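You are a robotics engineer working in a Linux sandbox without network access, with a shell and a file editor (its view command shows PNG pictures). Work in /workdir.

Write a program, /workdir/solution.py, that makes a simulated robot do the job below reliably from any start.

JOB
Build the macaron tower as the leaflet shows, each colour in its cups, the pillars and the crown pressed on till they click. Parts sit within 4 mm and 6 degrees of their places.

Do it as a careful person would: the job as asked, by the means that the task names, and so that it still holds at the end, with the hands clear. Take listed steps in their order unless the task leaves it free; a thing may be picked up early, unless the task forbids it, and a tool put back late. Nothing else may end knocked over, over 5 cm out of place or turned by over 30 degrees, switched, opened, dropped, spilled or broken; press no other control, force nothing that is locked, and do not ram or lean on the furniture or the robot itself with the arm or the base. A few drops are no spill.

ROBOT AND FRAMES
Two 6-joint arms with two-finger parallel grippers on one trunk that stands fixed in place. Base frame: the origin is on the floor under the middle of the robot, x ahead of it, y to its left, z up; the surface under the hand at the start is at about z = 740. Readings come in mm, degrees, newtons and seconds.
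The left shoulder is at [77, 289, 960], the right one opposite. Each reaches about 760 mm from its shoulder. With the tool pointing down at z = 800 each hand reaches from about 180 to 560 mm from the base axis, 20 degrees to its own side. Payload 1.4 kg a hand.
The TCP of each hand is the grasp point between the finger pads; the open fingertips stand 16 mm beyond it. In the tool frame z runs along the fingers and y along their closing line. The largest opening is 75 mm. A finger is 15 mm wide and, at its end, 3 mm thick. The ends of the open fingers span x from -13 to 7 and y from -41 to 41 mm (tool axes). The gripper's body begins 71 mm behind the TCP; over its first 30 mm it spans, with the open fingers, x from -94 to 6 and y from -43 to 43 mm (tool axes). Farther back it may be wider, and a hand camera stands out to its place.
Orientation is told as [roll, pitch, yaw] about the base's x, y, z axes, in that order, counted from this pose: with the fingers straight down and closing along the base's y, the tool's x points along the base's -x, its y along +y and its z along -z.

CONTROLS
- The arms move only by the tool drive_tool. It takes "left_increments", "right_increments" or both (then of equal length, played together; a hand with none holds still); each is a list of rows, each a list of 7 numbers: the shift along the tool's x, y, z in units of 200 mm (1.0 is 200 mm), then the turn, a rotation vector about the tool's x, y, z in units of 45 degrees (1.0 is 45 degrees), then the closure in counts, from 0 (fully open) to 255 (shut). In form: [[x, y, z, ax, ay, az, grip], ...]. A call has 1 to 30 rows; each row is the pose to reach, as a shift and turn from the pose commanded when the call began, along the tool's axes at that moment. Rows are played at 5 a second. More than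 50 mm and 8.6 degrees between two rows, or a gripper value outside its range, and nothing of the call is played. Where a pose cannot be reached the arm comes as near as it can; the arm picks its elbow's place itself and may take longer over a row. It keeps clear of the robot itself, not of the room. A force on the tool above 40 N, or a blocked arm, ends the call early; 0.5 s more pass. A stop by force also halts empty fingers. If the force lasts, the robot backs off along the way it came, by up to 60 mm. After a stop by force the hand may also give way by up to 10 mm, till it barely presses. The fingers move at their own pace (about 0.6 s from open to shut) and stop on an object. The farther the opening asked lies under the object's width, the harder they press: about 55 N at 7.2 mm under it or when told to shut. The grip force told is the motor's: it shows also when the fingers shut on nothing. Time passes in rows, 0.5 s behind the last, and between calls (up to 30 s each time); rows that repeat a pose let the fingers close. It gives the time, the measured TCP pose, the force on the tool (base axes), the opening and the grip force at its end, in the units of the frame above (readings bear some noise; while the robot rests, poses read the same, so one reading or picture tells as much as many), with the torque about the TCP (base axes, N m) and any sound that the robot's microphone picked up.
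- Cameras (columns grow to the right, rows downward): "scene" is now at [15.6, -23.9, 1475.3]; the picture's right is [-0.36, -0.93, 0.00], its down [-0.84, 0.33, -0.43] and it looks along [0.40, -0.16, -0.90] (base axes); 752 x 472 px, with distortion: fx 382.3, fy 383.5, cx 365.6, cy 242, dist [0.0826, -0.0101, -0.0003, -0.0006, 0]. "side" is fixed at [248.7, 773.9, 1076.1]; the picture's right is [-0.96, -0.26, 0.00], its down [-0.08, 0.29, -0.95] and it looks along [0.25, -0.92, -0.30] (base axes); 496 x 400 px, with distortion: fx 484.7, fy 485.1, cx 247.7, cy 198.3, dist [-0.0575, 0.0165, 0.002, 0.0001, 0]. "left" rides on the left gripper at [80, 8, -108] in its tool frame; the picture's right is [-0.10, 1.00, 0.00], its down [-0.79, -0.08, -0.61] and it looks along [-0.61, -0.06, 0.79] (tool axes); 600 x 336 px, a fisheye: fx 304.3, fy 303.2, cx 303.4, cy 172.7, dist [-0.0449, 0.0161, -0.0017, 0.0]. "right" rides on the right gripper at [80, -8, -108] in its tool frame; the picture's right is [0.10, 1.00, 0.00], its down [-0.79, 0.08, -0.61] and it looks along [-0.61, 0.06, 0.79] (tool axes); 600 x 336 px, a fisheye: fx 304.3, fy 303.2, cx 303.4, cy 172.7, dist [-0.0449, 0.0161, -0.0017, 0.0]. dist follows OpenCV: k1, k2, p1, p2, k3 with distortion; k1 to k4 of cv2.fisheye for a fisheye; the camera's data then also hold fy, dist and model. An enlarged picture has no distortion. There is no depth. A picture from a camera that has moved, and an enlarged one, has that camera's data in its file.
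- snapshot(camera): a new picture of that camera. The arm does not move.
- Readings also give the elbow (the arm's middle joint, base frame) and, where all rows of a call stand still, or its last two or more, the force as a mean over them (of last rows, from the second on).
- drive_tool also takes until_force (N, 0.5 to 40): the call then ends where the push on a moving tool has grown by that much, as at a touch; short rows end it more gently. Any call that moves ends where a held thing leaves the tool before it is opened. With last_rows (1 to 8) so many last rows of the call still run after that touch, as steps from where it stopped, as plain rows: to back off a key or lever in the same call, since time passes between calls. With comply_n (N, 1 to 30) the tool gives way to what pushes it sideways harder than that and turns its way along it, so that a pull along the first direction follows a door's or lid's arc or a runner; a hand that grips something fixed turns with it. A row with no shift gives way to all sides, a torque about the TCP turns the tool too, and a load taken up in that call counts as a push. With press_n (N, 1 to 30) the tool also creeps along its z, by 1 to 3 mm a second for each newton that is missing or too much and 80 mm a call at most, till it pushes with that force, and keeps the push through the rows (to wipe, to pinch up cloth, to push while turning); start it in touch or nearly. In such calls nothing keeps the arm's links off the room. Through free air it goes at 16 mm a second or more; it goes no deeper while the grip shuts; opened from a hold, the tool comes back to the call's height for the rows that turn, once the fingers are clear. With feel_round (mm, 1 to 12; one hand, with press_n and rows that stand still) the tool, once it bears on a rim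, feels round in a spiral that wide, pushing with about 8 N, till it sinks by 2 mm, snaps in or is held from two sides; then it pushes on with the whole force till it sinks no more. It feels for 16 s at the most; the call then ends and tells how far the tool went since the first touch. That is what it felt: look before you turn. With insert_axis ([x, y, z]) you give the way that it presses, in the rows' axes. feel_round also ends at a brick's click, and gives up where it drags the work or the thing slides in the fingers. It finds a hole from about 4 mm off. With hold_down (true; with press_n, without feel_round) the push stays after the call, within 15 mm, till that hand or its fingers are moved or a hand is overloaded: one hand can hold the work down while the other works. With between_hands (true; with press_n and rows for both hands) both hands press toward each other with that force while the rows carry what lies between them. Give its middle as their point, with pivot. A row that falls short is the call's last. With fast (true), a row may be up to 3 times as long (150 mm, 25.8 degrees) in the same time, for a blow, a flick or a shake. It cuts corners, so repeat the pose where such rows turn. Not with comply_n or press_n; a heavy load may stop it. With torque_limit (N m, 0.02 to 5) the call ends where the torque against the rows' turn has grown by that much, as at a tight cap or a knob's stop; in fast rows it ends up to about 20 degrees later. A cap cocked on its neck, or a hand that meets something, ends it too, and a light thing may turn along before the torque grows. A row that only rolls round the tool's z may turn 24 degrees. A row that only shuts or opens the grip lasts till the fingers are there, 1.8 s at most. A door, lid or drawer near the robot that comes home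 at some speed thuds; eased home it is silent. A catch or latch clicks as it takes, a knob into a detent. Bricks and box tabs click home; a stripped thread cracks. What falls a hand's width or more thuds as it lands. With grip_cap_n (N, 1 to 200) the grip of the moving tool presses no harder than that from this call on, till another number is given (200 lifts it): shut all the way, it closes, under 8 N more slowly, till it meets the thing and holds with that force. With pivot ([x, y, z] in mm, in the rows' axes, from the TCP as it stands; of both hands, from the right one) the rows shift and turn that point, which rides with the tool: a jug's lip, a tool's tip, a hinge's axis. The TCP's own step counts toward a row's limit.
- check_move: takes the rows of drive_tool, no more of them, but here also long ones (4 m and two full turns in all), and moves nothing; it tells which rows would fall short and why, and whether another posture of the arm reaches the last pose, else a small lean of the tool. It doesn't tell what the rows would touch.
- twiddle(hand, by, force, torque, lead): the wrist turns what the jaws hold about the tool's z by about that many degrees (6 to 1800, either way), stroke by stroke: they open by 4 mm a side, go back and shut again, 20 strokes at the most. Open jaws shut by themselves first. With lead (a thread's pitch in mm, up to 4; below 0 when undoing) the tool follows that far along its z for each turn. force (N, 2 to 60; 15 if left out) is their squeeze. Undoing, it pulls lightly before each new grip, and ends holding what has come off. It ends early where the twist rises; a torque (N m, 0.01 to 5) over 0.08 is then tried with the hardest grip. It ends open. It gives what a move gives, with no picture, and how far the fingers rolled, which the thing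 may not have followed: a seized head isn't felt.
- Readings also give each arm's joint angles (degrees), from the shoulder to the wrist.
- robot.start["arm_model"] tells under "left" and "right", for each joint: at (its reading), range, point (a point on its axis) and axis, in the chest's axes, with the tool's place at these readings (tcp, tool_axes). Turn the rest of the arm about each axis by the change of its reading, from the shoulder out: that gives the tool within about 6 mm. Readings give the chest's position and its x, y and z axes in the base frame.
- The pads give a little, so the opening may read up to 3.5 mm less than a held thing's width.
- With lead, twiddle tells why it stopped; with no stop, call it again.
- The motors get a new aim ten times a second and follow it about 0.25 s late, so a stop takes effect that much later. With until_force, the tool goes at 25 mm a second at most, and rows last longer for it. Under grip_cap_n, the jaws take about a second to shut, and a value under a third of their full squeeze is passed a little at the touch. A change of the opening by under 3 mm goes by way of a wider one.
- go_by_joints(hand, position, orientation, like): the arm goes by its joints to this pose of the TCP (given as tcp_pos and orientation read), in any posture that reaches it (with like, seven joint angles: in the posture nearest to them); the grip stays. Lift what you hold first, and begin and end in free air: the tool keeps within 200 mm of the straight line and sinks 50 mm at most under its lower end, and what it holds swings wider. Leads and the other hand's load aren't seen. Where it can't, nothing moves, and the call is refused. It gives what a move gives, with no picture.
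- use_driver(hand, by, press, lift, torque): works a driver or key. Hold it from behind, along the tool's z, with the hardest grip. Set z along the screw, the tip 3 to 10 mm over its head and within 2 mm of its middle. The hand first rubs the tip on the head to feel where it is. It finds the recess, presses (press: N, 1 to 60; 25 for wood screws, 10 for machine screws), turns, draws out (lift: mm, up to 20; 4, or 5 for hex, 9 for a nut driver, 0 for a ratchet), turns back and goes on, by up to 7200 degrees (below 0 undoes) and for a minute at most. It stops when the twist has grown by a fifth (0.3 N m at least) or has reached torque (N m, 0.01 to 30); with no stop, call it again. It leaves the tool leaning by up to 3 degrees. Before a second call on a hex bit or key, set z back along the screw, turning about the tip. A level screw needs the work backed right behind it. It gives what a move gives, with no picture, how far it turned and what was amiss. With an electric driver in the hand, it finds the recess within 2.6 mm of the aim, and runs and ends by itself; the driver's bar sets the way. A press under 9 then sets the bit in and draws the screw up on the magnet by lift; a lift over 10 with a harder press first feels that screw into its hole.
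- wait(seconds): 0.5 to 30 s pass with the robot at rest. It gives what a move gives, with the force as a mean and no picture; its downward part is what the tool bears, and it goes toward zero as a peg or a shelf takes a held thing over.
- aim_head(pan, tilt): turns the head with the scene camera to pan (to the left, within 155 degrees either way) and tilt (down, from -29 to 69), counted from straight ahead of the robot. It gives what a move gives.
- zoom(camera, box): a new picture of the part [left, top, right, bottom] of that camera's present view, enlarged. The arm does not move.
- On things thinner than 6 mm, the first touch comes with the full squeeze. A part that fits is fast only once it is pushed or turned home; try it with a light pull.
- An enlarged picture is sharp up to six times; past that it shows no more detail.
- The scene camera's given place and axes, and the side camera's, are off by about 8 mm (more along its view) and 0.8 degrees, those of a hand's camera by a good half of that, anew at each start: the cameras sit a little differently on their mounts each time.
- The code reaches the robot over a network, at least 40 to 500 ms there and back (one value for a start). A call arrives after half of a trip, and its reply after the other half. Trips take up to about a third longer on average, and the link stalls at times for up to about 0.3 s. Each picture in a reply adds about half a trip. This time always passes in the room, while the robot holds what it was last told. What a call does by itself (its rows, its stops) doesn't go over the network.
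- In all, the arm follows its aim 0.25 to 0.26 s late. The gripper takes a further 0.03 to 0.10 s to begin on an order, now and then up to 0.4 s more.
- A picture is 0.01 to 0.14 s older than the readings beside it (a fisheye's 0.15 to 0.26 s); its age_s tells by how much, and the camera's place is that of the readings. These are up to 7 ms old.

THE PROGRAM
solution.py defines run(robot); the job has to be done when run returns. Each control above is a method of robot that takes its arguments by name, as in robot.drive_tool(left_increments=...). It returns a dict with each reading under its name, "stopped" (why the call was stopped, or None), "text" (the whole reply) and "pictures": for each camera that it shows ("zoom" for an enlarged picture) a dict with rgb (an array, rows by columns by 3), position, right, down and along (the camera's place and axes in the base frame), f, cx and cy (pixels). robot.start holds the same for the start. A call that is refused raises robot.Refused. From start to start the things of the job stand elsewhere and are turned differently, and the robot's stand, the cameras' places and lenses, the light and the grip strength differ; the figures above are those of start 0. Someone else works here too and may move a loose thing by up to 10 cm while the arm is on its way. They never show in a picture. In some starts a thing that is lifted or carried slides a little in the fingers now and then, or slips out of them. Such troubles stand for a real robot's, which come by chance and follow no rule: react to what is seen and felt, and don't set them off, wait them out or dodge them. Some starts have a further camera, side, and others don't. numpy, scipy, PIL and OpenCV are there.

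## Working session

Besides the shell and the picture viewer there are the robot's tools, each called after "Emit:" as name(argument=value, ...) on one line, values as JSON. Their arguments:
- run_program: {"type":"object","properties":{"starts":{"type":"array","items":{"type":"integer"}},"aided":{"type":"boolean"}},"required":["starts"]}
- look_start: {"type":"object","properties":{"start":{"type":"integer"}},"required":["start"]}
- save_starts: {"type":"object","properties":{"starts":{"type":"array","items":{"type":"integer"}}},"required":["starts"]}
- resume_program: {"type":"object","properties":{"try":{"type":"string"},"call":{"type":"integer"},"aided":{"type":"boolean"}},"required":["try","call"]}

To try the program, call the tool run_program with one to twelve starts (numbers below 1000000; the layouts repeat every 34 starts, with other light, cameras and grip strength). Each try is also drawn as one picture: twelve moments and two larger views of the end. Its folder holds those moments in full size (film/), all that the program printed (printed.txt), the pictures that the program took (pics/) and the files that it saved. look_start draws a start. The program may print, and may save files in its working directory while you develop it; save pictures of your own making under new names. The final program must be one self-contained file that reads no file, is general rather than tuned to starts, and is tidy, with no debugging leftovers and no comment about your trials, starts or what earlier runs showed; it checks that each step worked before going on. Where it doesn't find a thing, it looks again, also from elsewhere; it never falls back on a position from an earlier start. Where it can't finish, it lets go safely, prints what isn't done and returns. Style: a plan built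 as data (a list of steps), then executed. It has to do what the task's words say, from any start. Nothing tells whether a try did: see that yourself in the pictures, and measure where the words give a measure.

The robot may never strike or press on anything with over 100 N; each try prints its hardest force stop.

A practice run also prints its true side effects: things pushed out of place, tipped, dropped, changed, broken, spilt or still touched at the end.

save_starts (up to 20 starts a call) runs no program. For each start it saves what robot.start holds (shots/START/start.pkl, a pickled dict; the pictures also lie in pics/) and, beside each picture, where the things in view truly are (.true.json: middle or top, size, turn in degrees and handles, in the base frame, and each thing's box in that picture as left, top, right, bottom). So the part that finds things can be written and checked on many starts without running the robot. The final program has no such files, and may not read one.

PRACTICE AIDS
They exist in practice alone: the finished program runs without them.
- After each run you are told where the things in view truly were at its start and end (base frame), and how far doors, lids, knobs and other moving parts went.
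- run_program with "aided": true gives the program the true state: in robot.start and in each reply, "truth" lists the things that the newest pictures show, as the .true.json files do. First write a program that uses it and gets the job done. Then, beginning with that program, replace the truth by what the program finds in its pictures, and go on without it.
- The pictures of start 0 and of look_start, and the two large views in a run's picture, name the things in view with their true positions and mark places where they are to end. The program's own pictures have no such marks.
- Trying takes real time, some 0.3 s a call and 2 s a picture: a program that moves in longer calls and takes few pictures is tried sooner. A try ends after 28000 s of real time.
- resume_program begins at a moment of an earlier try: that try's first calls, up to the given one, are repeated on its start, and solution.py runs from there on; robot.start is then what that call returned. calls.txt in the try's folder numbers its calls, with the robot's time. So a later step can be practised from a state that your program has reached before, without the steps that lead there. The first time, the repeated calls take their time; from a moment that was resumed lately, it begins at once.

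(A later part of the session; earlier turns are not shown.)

```bash
cd /workdir && cat src/10_head.py src/20_geom.py src/50_hand.py
```

```text
"""Builds the macaron tower that the leaflet shows.

Each hand camera is calibrated against its own fingers, and each arm against the tower's base. Things are
found by colour and then located by fitting their outlines. The right hand builds; whatever lies beyond its
easy reach is first brought nearer. Lengths are in mm and angles in degrees.
"""
import contextlib
import functools
import itertools
import re
from collections import Counter
from dataclasses import dataclass

import cv2
import numpy as np
from scipy.linalg import block_diag
from scipy.ndimage import distance_transform_edt, map_coordinates
from scipy.optimize import least_squares
from scipy.spatial.transform import Rotation

# ---------------------------------------------------------------------------------------------- the job

# The leaflet's steps. A cup's angle is counted round the tower, as in the leaflet's view from above.
PLAN = [
    ("fill", "pink", "base", 0), ("fill", "yellow", "base", 60), ("fill", "pink", "base", 120),
    ("fill", "yellow", "base", 180), ("fill", "pink", "base", 240), ("fill", "yellow", "base", 300),
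    ("press", "long pillar", "base"),
    ("stack", "large tier", "long pillar"),
    ("fill", "green", "large tier", 45), ("fill", "brown", "large tier", 135),
    ("fill", "green", "large tier", 225), ("fill", "brown", "large tier", 315),
    ("press", "short pillar", "large tier"),
    ("stack", "small tier", "short pillar"),
    ("fill", "purple", "small tier", 30), ("fill", "purple", "small tier", 150),
    ("fill", "purple", "small tier", 270),
    ("press", "crown", "small tier"),
    ("fill", "blue", "crown", 0),
]

TABLE = 740.0
STAND_FRONT, STAND_TOP, STAND_HALF_WIDTH, MAST_RADIUS = 155.0, 852.0, 435.0, 60.0
UP = np.array([0.0, 0.0, 1.0])


@dataclass(frozen=True)
class Shape:
    """A round part. Its origin is the middle of its underside; a solid is a list of (radius, height)."""
    colour: str
    solids: tuple
    cups: tuple = ()
    cup_circle: float = 0.0
    floor: float = 0.0        # the height of the cups' floors
    seat: float = 0.0         # the height at which the tower's next part sits

    @property
    def radius(self):
        return max(r for solid in self.solids for r, _ in solid)

    @property
    def height(self):
        return max(z for solid in self.solids for _, z in solid)


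def cylinder(radius, low, high, bevel=0.7):
    return (radius, low), (radius, high - bevel), (radius - bevel, high)


def pillar(body):
    return Shape("gold", (cylinder(12.7, 0, body), cylinder(7.7, body, body + 22, 1.2),
                          cylinder(5.7, body + 22, body + 35.7, 1.2)), seat=body)


CUP_INNER, CUP_LIP, CUP_OUTER, CUP_HEIGHT = 17.3, 22.5, 23.7, 5.0
RING = cylinder(CUP_OUTER, 0, CUP_HEIGHT)
MACARON = ((10, 0), (17, 2), (19.5, 4.6), (20.6, 8), (20.6, 18), (19.5, 21.4), (17, 24), (10, 26))
FLAVOURS = ("pink", "yellow", "green", "brown", "purple", "blue")
SHAPES = {
    "base": Shape("white", (((97.6, 0),) + cylinder(99, 2, 18, 2), cylinder(15.5, 18, 30), cylinder(5.6, 30, 44, 1.2)),
                  (0, 60, 120, 180, 240, 300), 68.0, 18.0, 30.0),
    "large tier": Shape("white", (cylinder(80, 0, 5), cylinder(15, 5, 22)), (45, 135, 225, 315), 52.0, 5.0, 22.0),
    "small tier": Shape("white", (cylinder(70, 0, 5), cylinder(15, 5, 22)), (30, 150, 270), 42.0, 5.0, 22.0),
    "long pillar": pillar(52.5),
    "short pillar": pillar(38),
    "crown": Shape("gold", (cylinder(12.7, 0, 36), cylinder(24.3, 36, 44, 1)), (0,), 0.0, 39.5),
    **{flavour: Shape(flavour, (MACARON,)) for flavour in FLAVOURS},
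}


class Trouble(Exception):
    """A step did not come off."""


# ---------------------------------------------------------------------------------------------- geometry

def turn(vector):
    """The rotation matrix of a rotation vector."""
    return Rotation.from_rotvec(vector, degrees=True).as_matrix()


def turn_of(matrix):
    return Rotation.from_matrix(matrix).as_rotvec(degrees=True)


def about_x(angle):
    c, s = np.cos(np.radians(angle)), np.sin(np.radians(angle))
    return np.array([[1, 0, 0], [0, c, -s], [0, s, c]])


def about_y(angle):
    c, s = np.cos(np.radians(angle)), np.sin(np.radians(angle))
    return np.array([[c, 0, s], [0, 1, 0], [-s, 0, c]])


def about_z(angle):
    c, s = np.cos(np.radians(angle)), np.sin(np.radians(angle))
    return np.array([[c, -s, 0], [s, c, 0], [0, 0, 1]])


def unit(vectors):
    return vectors / (np.linalg.norm(vectors, axis=-1, keepdims=True) + 1e-12)


def heading(vector):
    return np.degrees(np.arctan2(vector[1], vector[0]))


def toward(angle):
    return about_z(angle)[:, 0]


def wrap(angle, period=360):
    return (angle + period / 2) % period - period / 2


def flat_distance(a, b):
    return float(np.hypot(a[0] - b[0], a[1] - b[1]))


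def circle(count):
    angles = np.linspace(0, 2 * np.pi, count, endpoint=False)
    return np.stack([np.cos(angles), np.sin(angles), 0 * angles], -1)


class Pose:
    """A place p and axes R (as columns)."""

    def __init__(self, p, R=None):
        self.p = np.array(p, float)
        self.R = np.eye(3) if R is None else R

    def __matmul__(self, other):
        return Pose(self.at(other.p), self.R @ other.R)

    def at(self, points):
        return np.asarray(points, float) @ self.R.T + self.p

    def local(self, points):
        return (np.asarray(points, float) - self.p) @ self.R

    def inverse(self):
        return Pose(-self.p @ self.R, self.R.T)

    def shifted(self, shift):
        return Pose(self.p + shift, self.R)

    def nudged(self, change):
        return Pose(self.p + change[:3], turn(change[3:6]) @ self.R)

    def change_to(self, other):
        return np.r_[other.p - self.p, turn_of(other.R @ self.R.T)]

    @property
    def yaw(self):
        return heading(self.R[:, 0])

    @property
    def tilt(self):
        return np.degrees(np.arccos(np.clip(self.R[2, 2], -1, 1)))


def upright(pose):
    return Pose(pose.p, about_z(pose.yaw))


# ---------------------------------------------------------------------------------------------- the arms' joints

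TOOL_DOWN = np.diag([-1.0, 1.0, -1.0])
SIDE = {"left": -1, "right": 1}
SHOULDER = {"left": np.array([60.0, 300.0, 960.0]), "right": np.array([60.0, -300.0, 960.0])}
UPPER_ARM, FOREARM, WRIST = 264.0, np.array([245.0, 0.0, 60.0]), 74.0
WRIST_TO_TCP = np.array([44.0, 0.0, 166.3])
JOINT_RANGE = np.array([[-148, 173], [-88, 118], [2, 175], [-88, 88], [2, 178], [-118, 118]])


def tool_axes(bearing, pitch, roll=0.0):
    """The fingers point down, are swung out by pitch toward the bearing, and rolled about their own length."""
    return about_z(bearing) @ about_y(-pitch) @ about_z(roll) @ TOOL_DOWN


def chain(hand, q):
    """The tool's pose and the places of shoulder, elbow, forearm's end and wrist at the joint angles q."""
    side = SIDE[hand]
    plane = about_z(side * q[0])
    shoulder = SHOULDER[hand] + 20 * plane[:, 0]
    elbow = shoulder + UPPER_ARM * (plane @ about_y(q[1]))[:, 2]
    knuckle = elbow + plane @ about_y(q[1] + q[2] - 90) @ FOREARM
    axes = plane @ about_y(q[1] + q[2] + q[3] - 180)
    wrist = knuckle - WRIST * axes[:, 2]
    tool = axes @ about_x(-side * (q[4] - 90)) @ about_z(-side * q[5]) @ TOOL_DOWN
    return Pose(wrist + tool @ WRIST_TO_TCP, tool), (shoulder, elbow, knuckle, wrist), axes


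def forward(hand, q):
    return chain(hand, q)[0]


def inverse(hand, pose):
    """The joint angles, elbow up, that come nearest to a pose."""
    side = SIDE[hand]
    wrist = pose.at(-WRIST_TO_TCP) - SHOULDER[hand]
    bearing = heading(wrist)
    m = about_z(-bearing) @ pose.R @ TOOL_DOWN
    pitch = np.arctan2(m[0, 2], m[2, 2])
    swing, spin = np.degrees([np.arcsin(-m[1, 2]), np.arctan2(m[1, 0], m[1, 1])])
    out, up = np.hypot(wrist[0], wrist[1]) - 20 + WRIST * np.sin(pitch), wrist[2] + WRIST * np.cos(pitch)
    fore = np.linalg.norm(FOREARM)
    span = np.clip(np.hypot(out, up), 60, UPPER_ARM + fore - 0.01)
    lift = np.arctan2(out, up) - np.arccos((UPPER_ARM ** 2 + span ** 2 - fore ** 2) / (2 * UPPER_ARM * span))
    bend = (np.pi - np.arccos((UPPER_ARM ** 2 + fore ** 2 - span ** 2) / (2 * UPPER_ARM * fore))
            + np.arctan2(FOREARM[2], FOREARM[0]))
    lift, bend, pitch = np.degrees([lift, bend, pitch])
    return np.array([side * bearing, lift, bend, pitch + 180 - lift - bend, 90 - side * swing, -side * spin])


def gravity_arms(hand, q):
    """How hard the arm's weight turns each joint; about 1 at full stretch."""
    tool, joints, axes = chain(hand, q)
    middles = np.vstack([(np.array(joints[:-1]) + joints[1:]) / 2, tool.at([-44, 0, -110])])
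    masses = np.array([1.4, 1.2, 0.7, 0.8])
    moments = np.array([masses[k:] @ (middles[k:] - joint) for k, joint in enumerate(joints)])
    torques = moments[:, [1, 0, 2]] * [-1, 1, 0]
    return np.r_[0, torques[:3] @ axes[:, 1] / [1500, 650, 130], -SIDE[hand] * torques[3] @ axes[:, 0] / 45, 0]


def gripper_spheres(opening):
    """Spheres (x, y, z, radius) that cover the gripper and its camera, in tool axes."""
    front = [(7, 0, 16), (7, 3, 16), (7, 0, 8), (7, 4.5, 8), (7, 0, 0), (7, 6, 0), (7, 7, -8), (7, 0, -16),
             (7, 10, -16), (7, 13, -24), (7, 0, -32), (7, 17, -32), (7, 27, -46), (7, 0, -48), (7, 28, -62)]
    back = [(-1, 3, 16), (-8, 0, 16), (-8, 3, 16), (-15, 2, 8), (-22, 3, 0), (-22, 7, -12), (-30, 3, -9),
            (-38, 4, -18), (-25, 14, -32), (-47, 5, -27), (-57, 6, -36), (-35, 24, -52), (-75, 10, -46),
            (-65, 24, -54), (-94, 0, -52), (-94, 22, -54)]
    finger = np.c_[np.array(front + back) + [0, opening / 2, 0], np.zeros(len(front + back))]
    finger[:, 3] = np.clip(-0.08 * finger[:, 2], 0, 4)
    palm = [(x, y, -86, 20) for x in (-78, -44, -10) for y in (-28, 0, 28)]
    barrel = [(-44, 0, z, 35) for z in (-115, -145, -175)]
    rod = [(x, 0, -119, 8) for x in (0, 15, 30, 45, 60)]
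    return np.vstack([finger, finger * [1, -1, 1, 1], palm, barrel, rod])


def arm_spheres(hand, q, tool_spheres):
    """Spheres that cover the tool, the links from the elbow on, and the shoulder with the upper arm."""
    tool, (shoulder, elbow, knuckle, wrist), axes = chain(hand, q)
    links = np.vstack([np.c_[np.linspace(elbow, knuckle, 6), np.full(6, 55)], np.r_[(knuckle + wrist) / 2, 45],
                       np.r_[wrist + 50 * axes[:, 0], 40], np.r_[wrist + 78 * axes[:, 0], 40]])
    root = np.vstack([np.r_[SHOULDER[hand] - 40 * UP, 60], np.c_[np.linspace(shoulder, elbow, 7)[:4], [62, 55, 50, 50]]])
    return np.c_[tool.at(tool_spheres[:, :3]), tool_spheres[:, 3]], links, root


def apart(spheres, others):
    """Each sphere's distance from the nearest of the others."""
    return (np.linalg.norm(spheres[:, None, :3] - others[:, :3], axis=-1) - others[:, 3]).min(1) - spheres[:, 3]


# ---------------------------------------------------------------------------------------------- the hands

FULL_OPENING = 75.0
JOINT_PACE = 5.5      # the most that a joint turns in a row
LEAST_BEND = 25.0     # with a straighter elbow the arm does not follow well
BEND = np.array([0, -0.49, 1, -0.51, 0, 0])     # bends a stretched arm and leaves the tool nearly in place
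# An arm's errors: six joint offsets, six sags under its weight, a shift of the whole arm and one of the gripper.
ERRORS_LIKELY = np.r_[np.zeros(6), 0, 0.7, 0.4, 0.5, 1.0, 0, np.zeros(6)]
ERRORS_SPREAD = np.r_[1.5, 1, 1, 2.5, 2.5, 2.5, 0.01, 0.6, 0.5, 0.6, 0.6, 0.01, 12, 12, 10, 2, 1, 2]


def true_joints(hand, q, errors):
    return q + errors[:6] + errors[6:12] * gravity_arms(hand, q)


def true_pose(hand, q, errors):
    return forward(hand, true_joints(hand, q, errors)).shifted(errors[12:15]) @ Pose(errors[15:])


def friction(hand, q):
    """How far each joint trails its command."""
    return np.array([0.2, 0.14, 0.2, 0.28, 0.22, 0.25]) + [0, 0.88, 0.25, 0.16, 0.35, 0] * np.abs(gravity_arms(hand, q))


def rows_between(a, b):
    """How many rows at full pace lie between two poses."""
    cosine = (np.trace(a.R.T @ b.R) - 1) / 2
    return max(np.linalg.norm(b.p - a.p) / 36, np.degrees(np.arccos(np.clip(cosine, -1, 1))) / 6.0)


class Hand:
    """One arm with its gripper and camera. Poses are true ones; joint angles are those that the motors read."""

    def __init__(self, robot, name, readings, room):
        self.robot, self.name, self.readings, self.room = robot, name, readings, room
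        self.errors, self.mount, self.cast = ERRORS_LIKELY, nominal_mount(name), np.zeros(2)
        self.grip, self.load, self.hold, self.other = 0, None, None, None
        self.aim, self.slack = self.joints, np.zeros(6)
        self.snags, self.clicked = [], False

    def reading(self, key):
        return np.array(self.readings[f"{self.name}_{key}"], float)

    @property
    def read_pose(self):
        axes = Rotation.from_euler("xyz", self.reading("orientation"), degrees=True).as_matrix()
        return Pose(self.reading("tcp_pos"), axes @ TOOL_DOWN)

    @property
    def joints(self):
        coarse, fine = self.reading("joint angles")[[0, 1, 3, 4, 5, 6]], inverse(self.name, self.read_pose)
        return coarse if np.abs(fine - coarse).max() > 0.2 else fine

    def pose_at(self, q):
        return true_pose(self.name, q, self.errors)

    @property
    def pose(self):
        return self.pose_at(self.joints)

    @property
    def opening(self):
        return float(self.reading("grip_width"))

    def joints_near(self, pose, spare=1.5):
        """The joint angles that come nearest to a pose, with so many degrees to spare."""
        q = inverse(self.name, pose.shifted(-self.errors[12:15]) @ Pose(-self.errors[15:])) - self.errors[:6]
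        q = q - self.errors[6:12] * gravity_arms(self.name, q)
        return np.clip(q + BEND * max(LEAST_BEND - q[2], 0), *(JOINT_RANGE + [spare, -spare]).T)

    def joints_for(self, pose, spare=3.0):
        """The joint angles for a pose; None where it is out of reach."""
        q = self.joints_near(pose, spare)
        return q if q[2] > LEAST_BEND + 2 and rows_between(self.pose_at(q), pose) < 0.05 else None

    def call(self, control, **arguments):
        try:
            reply = getattr(self.robot, control)(**arguments)
        except self.robot.Refused as refusal:
            raise Trouble(f"a call was refused: {refusal}") from refusal
        self.readings.update({key: value for key, value in reply.items() if key.startswith(("left_", "right_"))})
        if self.load:
            self.load.pose = self.pose @ self.hold
        for sound in re.findall("snap|click|pop", reply.get("heard") or ""):
            self.clicked = sound != "pop"
        return reply

    # ---- looking

    def look(self, box=None):
        reply = self.call("zoom", camera=self.name, box=box) if box else self.call("snapshot", camera=self.name)
        picture = reply["pictures"]["zoom" if box else self.name]
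        return View(picture, self)

    def pose_to_see(self, point, distance, axes, off_axis=22.0):
        """The pose with these axes in which a point shows just beyond the fingertips."""
        return Pose(point - axes @ (self.mount.p + distance * about_y(-off_axis)[:, 2]), axes)

    # ---- keeping clear

    def tool_spheres(self, opening=None, load=None, hold=None):
        spheres = [gripper_spheres(self.opening if opening is None else opening),
                   np.r_[self.mount.at([0, 0, -13]), 16]]
        if load:
            points = np.vstack([hold.at(points[::4]) for points in map(cloud, load.shape.solids)])
            spheres.append(np.c_[points, np.zeros(len(points))])
        return np.vstack(spheres)

    def gaps(self, tool_spheres, things, other_joints):
        """A function that tells, for given joint angles, how far each of the arm's spheres keeps from the things,
        the furniture, the other arm and its own shoulder."""
        others = np.vstack(arm_spheres(self.other.name, other_joints, self.other.tool_spheres()))
        others = others[others[:, 3] > 3] + [0, 0, 0, 25]
        distances, shift = self.room.obstacles(things), np.r_[self.errors[12:15], 0]
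        tool_spheres = tool_spheres + np.r_[self.errors[15:], 0]

        def at(q):
            tool, links, root = arm_spheres(self.name, true_joints(self.name, q, self.errors), tool_spheres)
            spheres = np.vstack([tool, links]) + shift
            found = np.minimum(distances(spheres), apart(spheres, others))
            as_read = gap_to_stand(forward(self.name, q).at(tool_spheres[:, :3])) - tool_spheres[:, 3] - 3
            found[:len(tool)] = np.min([found[:len(tool)], apart(tool, root), as_read], axis=0)
            return found

        return at

    def clearance(self):
        """A function that tells how far the arm, as it is, keeps from everything at given joint angles."""
        gaps = self.gaps(self.tool_spheres(None, self.load, self.hold),
                         [thing for thing in self.room.things if thing is not self.load], self.other.joints)
        return lambda q: gaps(q).min()

    # ---- moving

    def drive(self, aims, **options):
        """Plays commands, each as (joint angles, slack, grip). Gives the reason if they were stopped."""
        while aims:
            origin, rows = forward(self.name, self.aim).inverse(), []
            for aim, _, grip in aims[:30]:
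                step = origin @ forward(self.name, aim)
                rows.append([*map(float, step.p / 200), *map(float, turn_of(step.R) / 45), grip])
                if np.linalg.norm(turn_of(step.R)) > 90:
                    break
            reply = self.call("drive_tool", **{f"{self.name}_increments": rows}, **options)
            self.aim, self.slack, self.grip = aims[len(rows) - 1]
            aims = aims[len(rows):]
            if reply["stopped"] or "out of reach" in reply["text"]:
                self.aim, self.slack = self.joints, np.zeros(6)
                return reply["stopped"] or "a row fell short"
        return None

    def follow(self, path, pace=1.0, touching=False):
        """Drives along joint angles, easing in and out. Each joint's command leads it by its friction."""
        poses = [forward(self.name, q) for q in path]
        lengths = np.maximum([rows_between(a, b) for a, b in zip(poses, poses[1:])],
                             np.abs(np.diff(path, axis=0)).max(1) / JOINT_PACE)
        lengths = np.r_[0, np.cumsum(lengths / pace + 1e-6)]
        for count in itertools.count(2):
            steps = np.minimum(np.minimum(0.12 * 2.5 ** np.arange(count)[::-1], 0.5 * (1 + np.arange(count))), 1)
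            if steps.sum() >= lengths[-1]:
                break
        marks = np.cumsum(steps) / steps.sum() * lengths[-1]
        stations = np.stack([np.interp(marks, lengths, angles) for angles in np.transpose(path)], -1)
        spans, slack, aims = np.ptp(path, axis=0), self.slack, [(self.aim, self.slack, self.grip)]
        for previous, q in zip([path[0], *stations], stations):
            slack = np.clip(slack + (spans > 0.08) * (q - previous) / 0.03, -1, 1)
            last, aim = aims[-1][0], np.where(spans > 0.08, q + friction(self.name, q) * slack, self.aim)
            parts = 1 + int(rows_between(forward(self.name, last), forward(self.name, aim)) / 1.2)
            aims += [(part, slack, self.grip) for part in np.linspace(last, aim, parts + 1)[1:]]
        stopped = self.drive(aims[1:] + aims[-1:])
        if stopped:
            self.snag(f"the {self.name} hand was stopped: {stopped}")
        if not touching and np.linalg.norm(self.reading("contact_force")) < 12:
            q, lag = self.joints, friction(self.name, self.joints)
            self.aim = np.clip(self.aim + 0.4 * (spans > 0.4) * (q + lag * self.slack - self.aim),
                               q - lag - 0.3, q + lag + 0.3)

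    def glide(self, goal, pace=0.4, start=None, touching=False):
        """Moves in a straight line, or as near to that as the arm can."""
        start = start or self.pose
        shares = np.linspace(0, 1, 2 + int(4 * rows_between(start, goal)))
        path = [self.joints_near(start.nudged(start.change_to(goal) * share)) for share in shares]
        if rows_between(self.pose_at(path[-1]), goal) > 0.6:
            raise Trouble("a pose is out of reach")
        self.follow(path, pace, touching)

    def settle(self, goal, within):
        """Corrects until the tool is in line with the goal."""
        for _ in range(4):
            if np.linalg.norm(self.pose.change_to(goal) * [1, 1, 0.4, 1, 1, 0.4]) < within:
                break
            if self.pose.p[2] > goal.p[2] + 7 and self.reading("contact_force")[2] > 5:
                self.snag(f"something is under the {self.name} hand")
            self.glide(goal)

    def snag(self, what):
        """Gives up a move, and remembers to avoid this pose."""
        self.snags.append(self.pose)
        raise Trouble(what)

    def retreats(self, q):
        """Joint angles that are higher up than the given ones, and nearer to the shoulder or farther out."""
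        pose = self.pose_at(q)
        inward = -toward(SIDE[self.name] * q[0])
        shifts = [up * UP + back * inward
                  for up, back in ((50, 0), (40, 60), (110, 20), (110, 110), (190, 60), (40, 170), (200, 190))]
        found = [self.joints_for(pose.shifted(shift), 6.0) for shift in [*shifts, [70, 0, 50], [70, 0, 150]]]
        found += [np.array([q[0], *tucked, 90, q[5]]) for tucked in ((5, 88, 79), (-12, 102, 79), (15, 75, 79))]
        return [q for q in found if q is not None]

    def route(self, end):
        """Joint angles along a short way to the end that keeps clear of everything."""
        clear, start = self.clearance(), self.joints
        nodes = [start, end] + self.retreats(start) + self.retreats(end)
        poses = [forward(self.name, q) for q in nodes]
        lengths = np.array([[rows_between(a, b) for b in poses] for a in poses])
        stops = range(2, len(nodes))
        ways = [(0, *via, 1) for count in range(3) for via in itertools.permutations(stops, count)]
        ways.sort(key=lambda way: sum(lengths[leg] + 0.5 for leg in zip(way, way[1:])))
        ends = [(poses[index].p, clear(nodes[index])) for index in (0, 1)]

        def leg(a, b):
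            return np.linspace(nodes[a], nodes[b], 3 + int(2.5 * lengths[a, b]))[1:]

        @functools.lru_cache(maxsize=None)
        def is_free(a, b, margin):
            return all(clear(q) > min(margin, *(room - 3 + 0.12 * np.linalg.norm(forward(self.name, q).p - place)
                                                for place, room in ends)) for q in leg(a, b))

        for margin in (28, 12):
            for way in ways:
                if all(is_free(a, b, margin) for a, b in zip(way, way[1:])):
                    return np.vstack([start] + [leg(a, b) for a, b in zip(way, way[1:])])
        self.snags.append(self.pose_at(end))
        raise Trouble(f"the {self.name} hand finds no free way")

    def travel(self, goal):
        end = self.joints_near(goal)
        if rows_between(self.pose_at(end), goal) > 0.25:
            raise Trouble("a pose is out of reach")
        self.follow(self.route(end))

    @property
    def rest(self):
        return Pose([250, -SIDE[self.name] * 470, 1000], tool_axes(-SIDE[self.name] * 20, 0))

    def park(self):
        if np.linalg.norm(self.pose.p - self.rest.p) > 30:
            self.travel(self.rest)

    def lower(self, goal, within=2.0):
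        """Comes down on a goal from above, lining up on the way."""
        above = goal.shifted(9 * UP)
        for _ in range(3):
            self.glide(above)
            self.settle(above, 1.8)
            self.glide(goal, 0.2, touching=True)
            if flat_distance(self.pose.p, goal.p) < within:
                break
        short = self.pose.p[2] - goal.p[2]
        if 2.5 < short < 9:
            self.glide(goal.shifted(-short * UP), 0.2, touching=True)
        if self.pose.p[2] > goal.p[2] + 6:
            self.snag(f"something is under the {self.name} hand")

    def rise(self, height):
        goal = self.pose.shifted(height * UP)
        for _ in range(3):
            self.glide(goal)
            if self.pose.p[2] > goal.p[2] - 12:
                return
        self.snag(f"the {self.name} hand does not come up")

    def push(self, goal, depths, is_home):
        """Aims ever deeper under a goal, which makes the soft joints press ever harder, till the load is home."""
        start = self.pose
        for depth in depths:
            deeper = goal.shifted(-depth * UP)
            self.glide(deeper, 0.1, start, touching=True)
            if is_home():
                return
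            start = deeper
        self.snag(f"the {self.load.name} does not go home")

    def set_opening(self, opening, **options):
        """Opens or shuts the fingers. The joints are relaxed first, so that the jolt does not shift the hand."""
        q, parts = self.joints, 1 + int(3 * rows_between(forward(self.name, self.aim), self.read_pose))
        aims = [(aim, np.zeros(6), self.grip) for aim in [*np.linspace(self.aim, q, parts + 1)[1:], q]]
        grip = int(round(255 * np.clip(1 - opening / FULL_OPENING, 0, 1)))
        if self.drive(aims + [(q, np.zeros(6), grip)], **options):
            self.drive([(self.aim, self.slack, grip)], **options)
```

```bash
cd /workdir && cat src/70_grasp.py
```

```text
# ---------------------------------------------------------------------------------------------- choosing grasps

@dataclass(frozen=True)
class Grip:
    width: float      # of the part, where the pads hold it
    low: float        # the fingertips' height above its underside
    depth: float      # where its axis crosses the fingers, along the tool's z
    rise: float       # how far above the grasp the hand stops to look
    force: float


GRIPS = {
    "large tier": Grip(30, 11.5, 11, 45, 60), "small tier": Grip(30, 11.5, 11, 45, 60),
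    "long pillar": Grip(26, 30, 4, 80, 60), "short pillar": Grip(26, 15, 4, 78, 60),
    "crown": Grip(48, 29, 6, 45, 60),
    **{flavour: Grip(41, 8, 10.5, 45, 25) for flavour in FLAVOURS},
}
PLAY = 14.0       # how much wider than a part the fingers open
BEARINGS = np.arange(0, 360, 15)
FINGERTIP = np.array([(7, 0, 16), (-2.5, 0, 16), (-10.9, 0, 8)])
# A slant tells how far the hand leans and is rolled, and how far short of a part's middle the fingertips stay.
EASY_SLANTS = [(lean, 0, 0) for lean in (0, 10, 20, -10, 30, -20)]
STEEP_SLANTS = EASY_SLANTS + [(38, 0, 0), (-28, 0, 0), (45, 0, 0)]
FAR_SLANTS = STEEP_SLANTS + [(49, 0, 4)]
UTMOST_SLANTS = [(51, 14, 5), (51, -14, 5), (55, 25, 5), (55, -25, 5)]
DRAG_PRESS = 5.0  # how far under their touch the fingertips aim while they drag a thing
DRAG_SLIP = 12.0  # how much less than the fingertips the thing moves


def grasp_on(name, bearing, slant):
    """The tool's pose, in a part's own axes."""
    grip, axes, short = GRIPS[name], tool_axes(bearing, *slant[:2]), slant[2]
    x, y, _ = grip.depth * axes[:, 2] + short * toward(bearing)
    return Pose([-x, -y, grip.low + short - (FINGERTIP @ axes[2]).min()], axes)


def touches_at(point, shoulder):
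    """Poses in which the shut fingertips touch a far point, with the hand on its side."""
    for lean, roll, swing in itertools.product((42, 50, 57, 63, 68), (90, -90, 110, -110, 70, -70), (0, 12, -12)):
        axes = tool_axes(heading(point - shoulder) + swing, lean, roll)
        yield Pose(point + 2 * UP - axes @ FINGERTIP[:2].mean(0), axes), abs(abs(roll) - 90) / 5


def strain(q):
    spare = np.minimum(q - JOINT_RANGE[:, 0], JOINT_RANGE[:, 1] - q).min()
    return max(10 - spare, 0) / 2 + max(45 - q[2], 0) / 5 + abs(q[4] - 90) / 15 + abs(q[5]) / 70


class Site:
    """Tells how awkward it is for a hand to take or leave a part at a pose, among the given things."""

    def __init__(self, hand, name, pose, things, opening=None):
        self.hand, self.name, self.pose, self.known = hand, name, pose, {}
        spheres = hand.tool_spheres(GRIPS[name].width + PLAY if opening is None else opening)
        self.gaps = hand.gaps(spheres, things, hand.other.joints_near(hand.other.rest))
        self.caution = np.clip(0.7 + np.hypot(spheres[:, 0], spheres[:, 2] - 16) / 60, 1, 3.2)

    def cost(self, grasp):
        tool, worst = self.pose @ grasp, 0.0
        for share in (0, 1, 0.4):
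            q = self.hand.joints_for(tool.shifted(share * GRIPS[self.name].rise * UP), 4.0)
            if q is None:
                return np.inf
            gaps = self.gaps(q)
            room = min((gaps[:len(self.caution)] / self.caution).min(), gaps[len(self.caution):].min() / 3.5, 7.0)
            if room < 1.5:
                return np.inf
            worst = max(worst, 30 / room - 30 / 7 + strain(q))
        return worst + 15 * sum(rows_between(tool, snag) < 3.5 and flat_distance(tool.p, snag.p) < 40
                                for snag in self.hand.snags)

    def costs(self, slant):
        """The cost from each bearing."""
        if slant not in self.known:
            self.known[slant] = np.array([self.cost(grasp_on(self.name, bearing, slant)) for bearing in BEARINGS])
        return self.known[slant]


@dataclass
class Way:
    """How a thing is moved: by which hand, with which grasp or touch, and to which pose."""
    cost: float
    hand: Hand
    grasp: Pose
    goal: Pose
    dragged: bool = False


def cheapest(ways):
    return min(filter(None, ways), key=lambda way: way.cost, default=None)


def way_between(start, end, slants):
    """The best way for a hand from one site to another. A tier has to arrive with its cups as they are wanted."""
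    name, best = start.name, None
    period = 360 // len(SHAPES[name].cups) if SHAPES[name].colour == "white" else 15
    mismatch = np.where((BEARINGS[:, None] - BEARINGS) % period, np.inf, 0)
    for slant in slants:
        effort = (abs(slant[0]) + 2 * abs(slant[1])) / (6 if name in FLAVOURS else 3) + 2 * (start.hand.name == "left")
        if (best is None or effort < best.cost) and np.isfinite(start.costs(slant)).any():
            costs = effort + start.costs(slant)[:, None] + end.costs(slant) + mismatch
            take, put = np.unravel_index(costs.argmin(), costs.shape)
            if costs[take, put] < (best.cost if best else np.inf):
                goal = end.pose @ Pose([0, 0, 0], about_z(BEARINGS[put] - BEARINGS[take]))
                best = Way(costs[take, put], start.hand, grasp_on(name, BEARINGS[take], slant), goal)
    return best


def margins(room, points, others):
    """How far points on the table lie from the other things, the tray's rim, the leaflet and the table's edge."""
    x, y, _ = room.leaflet.local(points).T
    return np.min([np.hypot(*(points - other.pose.p).T[:2]) - other.shape.radius - 20 * other.built for other in others]
                  + [np.abs(room.outside_tray(points) + 6) - 6, -room.outside_table(points),
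                     np.maximum(-x, np.abs(y) - LEAFLET_HALF_WIDTH)], axis=0)


def free_spots(room, thing):
    """Level places with room for a thing, those that suit the right hand first."""
    spots = np.moveaxis(np.mgrid[215:640:28, -680:380:28, TABLE:TABLE + 1], 0, -1).reshape(-1, 3)
    margin = margins(room, spots, [other for other in room.things if other is not thing]) - thing.shape.radius
    cost = (0.25 * np.linalg.norm(spots - thing.pose.p, axis=1) + 2 * np.maximum(30 - margin, 0)
            + np.maximum(np.hypot(*(spots - SHOULDER["right"]).T[:2]) - 430, 0) + np.maximum(260 - spots[:, 0], 0))
    return [Pose([*spots[index, :2], room.ground(spots[index])]) for index in np.argsort(cost) if margin[index] > 14]


class Planner:
    """Finds ways to move one thing, as if some of the others were not there."""

    def __init__(self, hands, thing, without=()):
        self.hands, self.room, self.thing = hands, hands[0].room, thing
        self.others = [other for other in self.room.things if other is not thing and other not in without]
        self.starts = self.sites(thing.pose)

    def sites(self, pose):
        return [Site(hand, self.thing.name, pose, [Thing(self.thing.name, pose), *self.others]) for hand in self.hands]

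    def way(self, starts, ends, slants):
        return cheapest(way_between(start, end, slants) for start, end in zip(starts, ends))

    def direct(self, goal):
        return self.way(self.starts, self.sites(goal), EASY_SLANTS)

    def carry(self, goal, slants=None):
        """A way to a free spot from which the goal is easier."""
        slants = slants or (FAR_SLANTS if self.thing.name in FLAVOURS else STEEP_SLANTS)
        if not self.way(self.starts, self.starts, slants):
            return None
        ends, found, halfway = self.sites(goal), [], None
        for spot in free_spots(self.room, self.thing):
            if flat_distance(spot.p, self.thing.pose.p) > 60:
                way = self.way(self.starts, self.sites(Pose(spot.p, about_z(self.thing.pose.yaw))), slants)
                onward = way and self.way(self.sites(way.goal), ends, EASY_SLANTS)
                halfway = halfway or way
                if onward:
                    way.cost += onward.cost
                    found.append(way)
            if len(found) == 5:
                break
        return cheapest(found) or halfway

    def reach_for(self, goal):
        return self.carry(goal, UTMOST_SLANTS) if self.thing.name in FLAVOURS else None

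    def pulls(self):
        """The free ways along the table that bring a far thing nearer to the shoulder on its side of the leaflet,
        as (direction, length), the best first."""
        place = self.thing.pose.p
        shoulder = SHOULDER["left" if self.room.leaflet.local(place)[1] > 0 else "right"]
        least = min(margins(self.room, place[None], self.others)[0] - 1, self.thing.shape.radius + 2)
        found = []
        for way in circle(48):
            path = place + np.arange(0, 170, 4)[:, None] * way
            path = path[np.cumprod(margins(self.room, path, self.others) > least) > 0]
            gain = flat_distance(place, shoulder) - np.maximum(np.hypot(*(path - shoulder).T[:2]), 660)
            if gain.max() > 3:
                found.append((np.max(gain / (30 + 4 * np.arange(len(path)))), way, 4 * gain.argmax()))
        return [(way, length) for _, way, length in sorted(found, key=lambda pull: -pull[0])]

    def drag(self, _):
        """A way to pull a far thing a little nearer with the shut fingertips, which bear on the rear slope of a
        macaron's top, or in a tier's foremost cup."""
        thing, place = self.thing, self.thing.pose.p
        for way, length in self.pulls() if thing.shape.colour != "gold" else []:
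            if thing.name in FLAVOURS:
                spots, stroke = [place + UP * z - back * way for back, z in ((17, 24), (13.5, 25))], min(length, 16)
            else:
                spots, stroke = [max(thing.pose.at(cup_places(thing.name)), key=way.dot)], min(length, 40)
            goal = thing.pose.shifted((stroke + DRAG_SLIP) * way)
            for spot in spots:
                found = cheapest(itertools.chain(*(self.drags(hand, spot, goal) for hand in self.hands)))
                if np.isfinite(found.cost):
                    return found
        return None

    def drags(self, hand, spot, goal):
        sites = [Site(hand, self.thing.name, pose, self.others, 0) for pose in (self.thing.pose, goal)]
        for pose, effort in touches_at(spot, SHOULDER[hand.name]):
            touch = self.thing.pose.inverse() @ pose
            yield Way(effort + max(site.cost(touch) for site in sites), hand, touch, goal, True)

    def aside(self, hand):
        """A free spot at which the hand can leave the thing, as it holds it."""
        turns, options = [Pose([0, 0, 0], about_z(bearing)) for bearing in BEARINGS], []
        for spot in free_spots(self.room, self.thing):
            site = self.sites(spot)[self.hands.index(hand)]
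            costs = [site.cost(turned @ hand.hold.inverse()) for turned in turns]
            if np.isfinite(min(costs)):
                options.append((min(costs) + 0.3 * len(options), spot @ turns[np.argmin(costs)]))
            if len(options) == 12:
                break
        if not options:
            raise Trouble(f"there is no room to put the {self.thing.name} down")
        return min(options, key=lambda option: option[0])[1]
```

```bash
cd /workdir && cat src/80_build.py
```

```text
# ---------------------------------------------------------------------------------------------- building

ATTEMPTS = 12
CLOSE_BOX = [190, 20, 415, 245]
PIN_LENGTH = 14.0
DROP = 3.5
MOST_OFF = (2.0, 2.3, 2.6, 2.9, 3.2)     # how far off a macaron may sit, from attempt to attempt
PECKS = [np.zeros(3)] + [toward(angle) * radius for radius in (1.8, 3.4) for angle in range(0, 360, 60)]


def place_for(step, room):
    """Where a step's part belongs."""
    action, _, host_name, *cup = step
    host = room.one(host_name)
    if action == "fill":
        offset = toward(cup[0]) * host.shape.cup_circle + UP * host.shape.floor
    else:
        offset = UP * host.shape.seat
    return Pose(host.pose.at(offset), room.one("base").pose.R)


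class Builder:
    def __init__(self, robot):
        self.room, readings = Room(), dict(robot.start)
        self.hands = right, left = [Hand(robot, name, readings, self.room) for name in ("right", "left")]
        right.other, left.other = left, right
        self.done, self.lost_at = {}, None

    # ---- seeing

    def look(self, hand):
        view = hand.look()
        review(self.room, view)
        return view

    def views_of(self, hand, thing, first=None):
        """Pictures of a thing: from the given pose if that may show it, then from other sides."""
        if first and self.room.is_in_sight(first.at(hand.mount.p), thing.pose.p):
            if np.linalg.norm(hand.pose.p - first.p) > 6:
                hand.travel(first)
            yield self.look(hand)
        for distances, rolls in (((210, 250, 300), (0, 60, -60, 90, -90)), ((330, 400), (-70, 70, 0))):
            for pose, _ in viewpoints(hand, thing.pose.p, distances, rolls, (0, 15, -12, 30, 42), 15):
                hand.travel(pose)
                yield self.look(hand)
                break

    def lose(self, thing):
        self.room.things.remove(thing)
        self.lost_at = np.array([*thing.pose.p[:2], self.room.ground(thing.pose.p)])

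    def locate(self, hand, thing, first):
        """Finds out just where a loose thing is."""
        for view in self.views_of(hand, thing, first):
            if flat_distance(thing.pose.p, self.room.deck.pose.p) < 100:
                sight_tower(self.room, view)
            for reach in (6, 16):
                fit = sight(self.room, view, thing, [reach, reach, 2, 1, 1, reach], reach)
                if fit.good and filled(view, thing.name, fit.pose, self.room.around(fit.pose.p, [thing])) > 0.5:
                    thing.pose = upright(fit.pose)
                    return
        self.lose(thing)
        raise Trouble(f"the {thing.name} is not where it was")

    def sight_load(self, view):
        """Corrects how the load lies in the fingers."""
        hand, load = view.hand, view.hand.load
        if load.shape.colour != "white":
            view = hand.look(CLOSE_BOX)
        for spread, reach in (([1.5, 0.5, 1.5, 0.5, 2, 1], 3.0), ([6, 1, 6, 2, 8, 8], 10.0)):
            fit = fit_part(view, load.name, load.pose, spread, self.room.around(load.pose.p, [load]), reach, view.tool.R)
            if fit.good:
                load.pose, hand.hold = fit.pose, view.tool.inverse() @ fit.pose
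                return
        raise Trouble(f"the {load.name} does not show between the fingers")

    def find_tower(self, hand):
        """Looks for the tower from farther off, in case it has been shifted."""
        for roll in (0, 50, -50):
            view = look_at(hand, self.room.one("base").pose.p, rolls=(roll,))
            if view and (sight_tower(self.room, view) or seek_tower(self.room, view)):
                return

    def search(self, names):
        """Looks for missing things: round the place where one was lost, then over the whole table."""
        looks = [(hand, np.array([x, y, TABLE]), ROLLS) for hand in self.hands for x, y in SEARCH[hand.name]]
        if self.lost_at is not None:
            nearest = min(self.hands, key=lambda hand: flat_distance(SHOULDER[hand.name], self.lost_at))
            looks = [(nearest, self.lost_at, (roll,)) for roll in (0, 70, -70)] + looks
        views = []
        for hand, point, rolls in looks:
            if not any(missing(self.room)[name] for name in names):
                break
            hand.other.park()
            views = [*views[-2:], *filter(None, [look_at(hand, point, rolls=rolls)])]
            find_missing(self.room, views)

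    # ---- handling

    def grasp(self, thing, way):
        hand, grip, expected = way.hand, GRIPS[thing.name], thing.pose
        hand.other.park()
        if abs(hand.opening - grip.width - PLAY) > 2:
            hand.set_opening(grip.width + PLAY)
        self.locate(hand, thing, (expected @ way.grasp).shifted(grip.rise * UP))
        if flat_distance(expected.p, thing.pose.p) > 12 or abs(wrap(expected.yaw - thing.pose.yaw)) > 8:
            raise Trouble(f"the {thing.name} has been moved")
        grasp = thing.pose @ way.grasp
        if flat_distance(hand.pose.p, grasp.p) > 15 or rows_between(hand.pose, grasp.shifted(grip.rise * UP)) > 1:
            hand.travel(grasp.shifted(grip.rise * UP))
        hand.lower(grasp)
        hand.set_opening(0, grip_cap_n=grip.force)
        if not -5 < hand.opening - grip.width < 4:
            hand.snag(f"the fingers did not close on the {thing.name}")
        hold = hand.pose.inverse() @ thing.pose
        hand.load, hand.hold, thing.host = thing, hold.shifted([0, -hold.at(UP * grip.low)[1], 0]), None

    def take(self, thing, way):
        self.grasp(thing, way)
        way.hand.rise(GRIPS[thing.name].rise)

    def let_go(self, hand):
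        thing, grip = hand.load, GRIPS[hand.load.name]
        hand.set_opening(grip.width + PLAY)
        thing.pose, hand.load = upright(thing.pose), None
        hand.rise(grip.rise)

    def put_down(self, hand, goal):
        hand.travel(goal.shifted(40 * UP) @ hand.hold.inverse())
        with contextlib.suppress(Trouble):
            self.sight_load(self.look(hand))
        tool = goal @ hand.hold.inverse()
        hand.glide(tool.shifted(12 * UP))
        hand.glide(tool.shifted(-3 * UP), 0.2, touching=True)
        if hand.pose.p[2] > tool.p[2] + 14:
            hand.snag(f"something is under the {hand.load.name}")
        self.let_go(hand)

    def drag(self, thing, way):
        hand, expected = way.hand, thing.pose
        hand.other.park()
        hand.set_opening(0, grip_cap_n=25)
        self.locate(hand, thing, (expected @ way.grasp).shifted(45 * UP))
        if flat_distance(expected.p, thing.pose.p) > 12:
            raise Trouble(f"the {thing.name} has been moved")
        touch, pull = thing.pose @ way.grasp, way.goal.p - expected.p
        hand.travel(touch.shifted(35 * UP))
        hand.glide(touch.shifted(12 * UP), 0.2)
        hand.settle(touch.shifted(12 * UP), 3.0)
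        start = touch.shifted(-DRAG_PRESS * UP)
        hand.glide(start, 0.2, touching=True)
        hand.glide(start.shifted(pull), 0.12, start, touching=True)
        thing.pose = thing.pose.shifted(pull - DRAG_SLIP * unit(pull))
        hand.rise(45)
        with contextlib.suppress(Trouble):
            self.locate(hand, thing, hand.pose)

    def line_up(self, step, way, height):
        """Brings the load above its place. Gives the tool's pose with the load in that place."""
        hand = way.hand
        hand.travel(way.goal.shifted(height * UP) @ hand.hold.inverse())
        view = self.look(hand)
        self.sight_load(view)
        if not sight_tower(self.room, view) and step[0] != "stack":
            hand.snags.append(hand.pose)
            self.find_tower(hand)
            raise Trouble("the tower does not show where it was")
        return Pose(place_for(step, self.room).p, way.goal.R) @ hand.hold.inverse()

    def fill(self, step, way):
        """A macaron is dropped the last bit into a tier, which gives way to it; elsewhere it is nestled in."""
        hand, goal = way.hand, self.line_up(step, way, 35)
        hand.lower(goal.shifted(DROP * UP), 1.2)
        if "tier" not in step[2]:
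            middle = Pose((goal @ hand.hold).p)
            path = [hand.joints_near(Pose(middle.p - 6 * UP, about_z(angle)) @ middle.inverse() @ goal)
                    for angle in (0, 4, 0, -4, 0)]
            hand.follow([hand.joints] + path, 0.25, touching=True)

    def thread(self, hand, goal, top):
        """Lowers the load over a pin whose tip it meets at a height above its goal, feeling about for the hole.
        Gives the goal at which it went over."""
        for peck in PECKS:
            above = goal.shifted(peck + (top + 4) * UP)
            hand.glide(above)
            hand.settle(above, 1.0)
            hand.glide(goal.shifted(peck + (top - 10) * UP), 0.1, touching=True)
            if hand.pose.p[2] < goal.p[2] + top - 6:
                return goal.shifted(peck)
        hand.snag(f"the {hand.load.name} does not go over its pin")

    def press(self, step, way):
        hand = way.hand
        hand.clicked = False
        goal = self.thread(hand, self.line_up(step, way, 55), PIN_LENGTH)
        hand.push(goal, (5, 10, 15, 21, 28), lambda: hand.clicked)

    def stack(self, step, way):
        hand = way.hand
        goal = self.thread(hand, self.line_up(step, way, 60), PIN_LENGTH + hand.load.shape.seat)
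        hand.push(goal, (1, 7, 14), lambda: hand.pose.p[2] < goal.p[2] + 5)

    def untwist(self, most_twist):
        """Turns the top plate back where it has been turned, by the macarons that sit in it."""
        for step, thing in reversed(self.done.items()):
            deck, twist = self.room.deck, self.room.twist
            if abs(twist) > most_twist and thing.host is deck and thing.name in FLAVOURS:
                way = Planner(self.hands, thing).direct(thing.pose)
                if way:
                    back = about_z(-np.clip(twist + np.sign(twist), -15, 15))
                    self.grasp(thing, way)
                    way.hand.glide(Pose(deck.pose.p, back) @ Pose(-deck.pose.p) @ way.hand.pose, 0.1, touching=True)
                    self.let_go(way.hand)
                    self.inspect(step, way.hand, thing, MOST_OFF[-1])

    def inspect(self, step, hand, thing, most_off):
        """Makes sure that a part sits in its place, and from then on counts it as part of the tower."""
        host, is_macaron = self.room.one(step[2]), step[0] == "fill"
        if not is_macaron:
            thing.pose, thing.host = place_for(step, self.room), host
        for view in self.views_of(hand, thing, hand.pose):
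            if sight_tower(self.room, view):
                if not is_macaron and sight(self.room, view, thing, [3, 3, 3, 0.5, 0.5, 1], 4.0).good:
                    return
                place = place_for(step, self.room)
                thing.pose = Pose([*thing.pose.p[:2], place.p[2]], thing.pose.R)
                fit = is_macaron and sight(self.room, hand.look(CLOSE_BOX), thing, [3, 3, 0.3, 0.5, 0.5, 0.1], 5.0)
                if fit and fit.good:
                    thing.pose = upright(fit.pose)
                    if flat_distance(thing.pose.p, place.p) > most_off:
                        raise Trouble(f"the {thing.name} macaron sits askew")
                    thing.host = host
                    return
        self.lose(thing)
        raise Trouble(f"the {thing.name} is not to be seen in its place")

    # ---- the steps

    def move(self, thing, way):
        if way.dragged:
            self.drag(thing, way)
        else:
            self.take(thing, way)
            self.put_down(way.hand, way.goal)

    def in_the_way(self, thing, method, goal):
        """The fewest neighbours without which a method of moving the thing would work."""
        neighbours = sorted((other for other in self.room.things if other is not thing and not other.built
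                             and flat_distance(other.pose.p, thing.pose.p) < 190 + other.shape.radius),
                            key=lambda other: flat_distance(other.pose.p, thing.pose.p))
        if not method(Planner(self.hands, thing, neighbours), goal):
            return []
        for other in neighbours[::-1]:
            if method(Planner(self.hands, thing, set(neighbours) - {other}), goal):
                neighbours.remove(other)
        return neighbours

    def moves_for(self, thing, goal):
        """Moves that would help to bring a thing nearer, as (thing, method), the surest first."""
        obstacles = []
        for method in Planner.carry, Planner.drag, Planner.reach_for:
            yield thing, method
            for other in self.in_the_way(thing, method, goal):
                obstacles.append(other)
                yield other, Planner.carry
        yield from itertools.product(obstacles, (Planner.drag, Planner.reach_for))

    def bring_nearer(self, thing, goal):
        for moved, method in self.moves_for(thing, goal):
            way = method(Planner(self.hands, moved), goal)
            if way:
                return self.move(moved, way)
        raise Trouble(f"the {thing.name} is out of reach")

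    def fetch(self, step):
        """Takes up a step's part, after bringing it nearer where needed. Gives the way to its place."""
        name = step[1]
        for _ in range(20):
            self.search([name])
            goal = place_for(step, self.room)
            things = sorted(self.room.loose(name), key=lambda thing: flat_distance(thing.pose.p, goal.p))
            if not things:
                raise Trouble(f"the {name} is not to be seen")
            for thing in things:
                way = Planner(self.hands, thing).direct(goal)
                if way:
                    self.take(thing, way)
                    return way
            self.bring_nearer(min(things, key=lambda thing: thing.pose.p[0]), goal)
        raise Trouble(f"the {name} does not come within reach")

    def attempt(self, step, most_off):
        way = self.fetch(step)
        thing = way.hand.load
        getattr(self, step[0])(step, way)
        self.let_go(way.hand)
        self.inspect(step, way.hand, thing, most_off)
        self.done[step] = thing
        self.untwist(2.5 if step[2] == self.room.deck.name and step[0] == "fill" else 4.5)

    def free_hands(self):
        """Leaves each hand open and empty, above the work."""
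        for hand in self.hands:
            if hand.load and hand.opening < GRIPS[hand.load.name].width - 8:
                self.lose(hand.load)
                hand.load = None
            if not hand.load and hand.grip == 255:
                hand.set_opening(max(hand.opening + PLAY, 40))
            if hand.clearance()(hand.joints) < 15:
                hand.glide(hand.pose.shifted(45 * UP))
            if hand.load:
                self.put_down(hand, Planner(self.hands, hand.load).aside(hand))

    @property
    def to_do(self):
        return [step for step in PLAN if step not in self.done or not self.done[step].built]

    def carry_out(self):
        """Works through the plan. A step that does not come off is tried again."""
        tries, in_trouble = Counter(), False
        while self.to_do:
            step = self.to_do[0]
            tries[step] += 1
            try:
                if in_trouble:
                    self.free_hands()
                self.attempt(step, MOST_OFF[min(tries[step], len(MOST_OFF)) - 1])
                in_trouble = False
            except Trouble:
                in_trouble = True
                if tries[step] >= ATTEMPTS:
                    raise

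    def build(self):
        survey(self.room, *self.hands)
        self.search(list(missing(self.room)))
        base = self.room.one("base")
        base.pose = Pose(base.pose.p, about_z(-90 + wrap(base.pose.yaw + 90, 60)))
        self.carry_out()

    def withdraw(self):
        """Puts down whatever is held, and takes both hands away from the work."""
        for _ in range(3):
            with contextlib.suppress(Trouble):
                self.free_hands()
                for hand in self.hands:
                    hand.park()
                return
        print("The hands could not be taken back to their rest.")


def run(robot):
    builder = Builder(robot)
    try:
        builder.build()
        print("The tower is built.")
    except Trouble as trouble:
        print(f"Stopped, since {trouble}. Not done:", "; ".join(" ".join(map(str, step)) for step in builder.to_do))
    finally:
        builder.withdraw()
```

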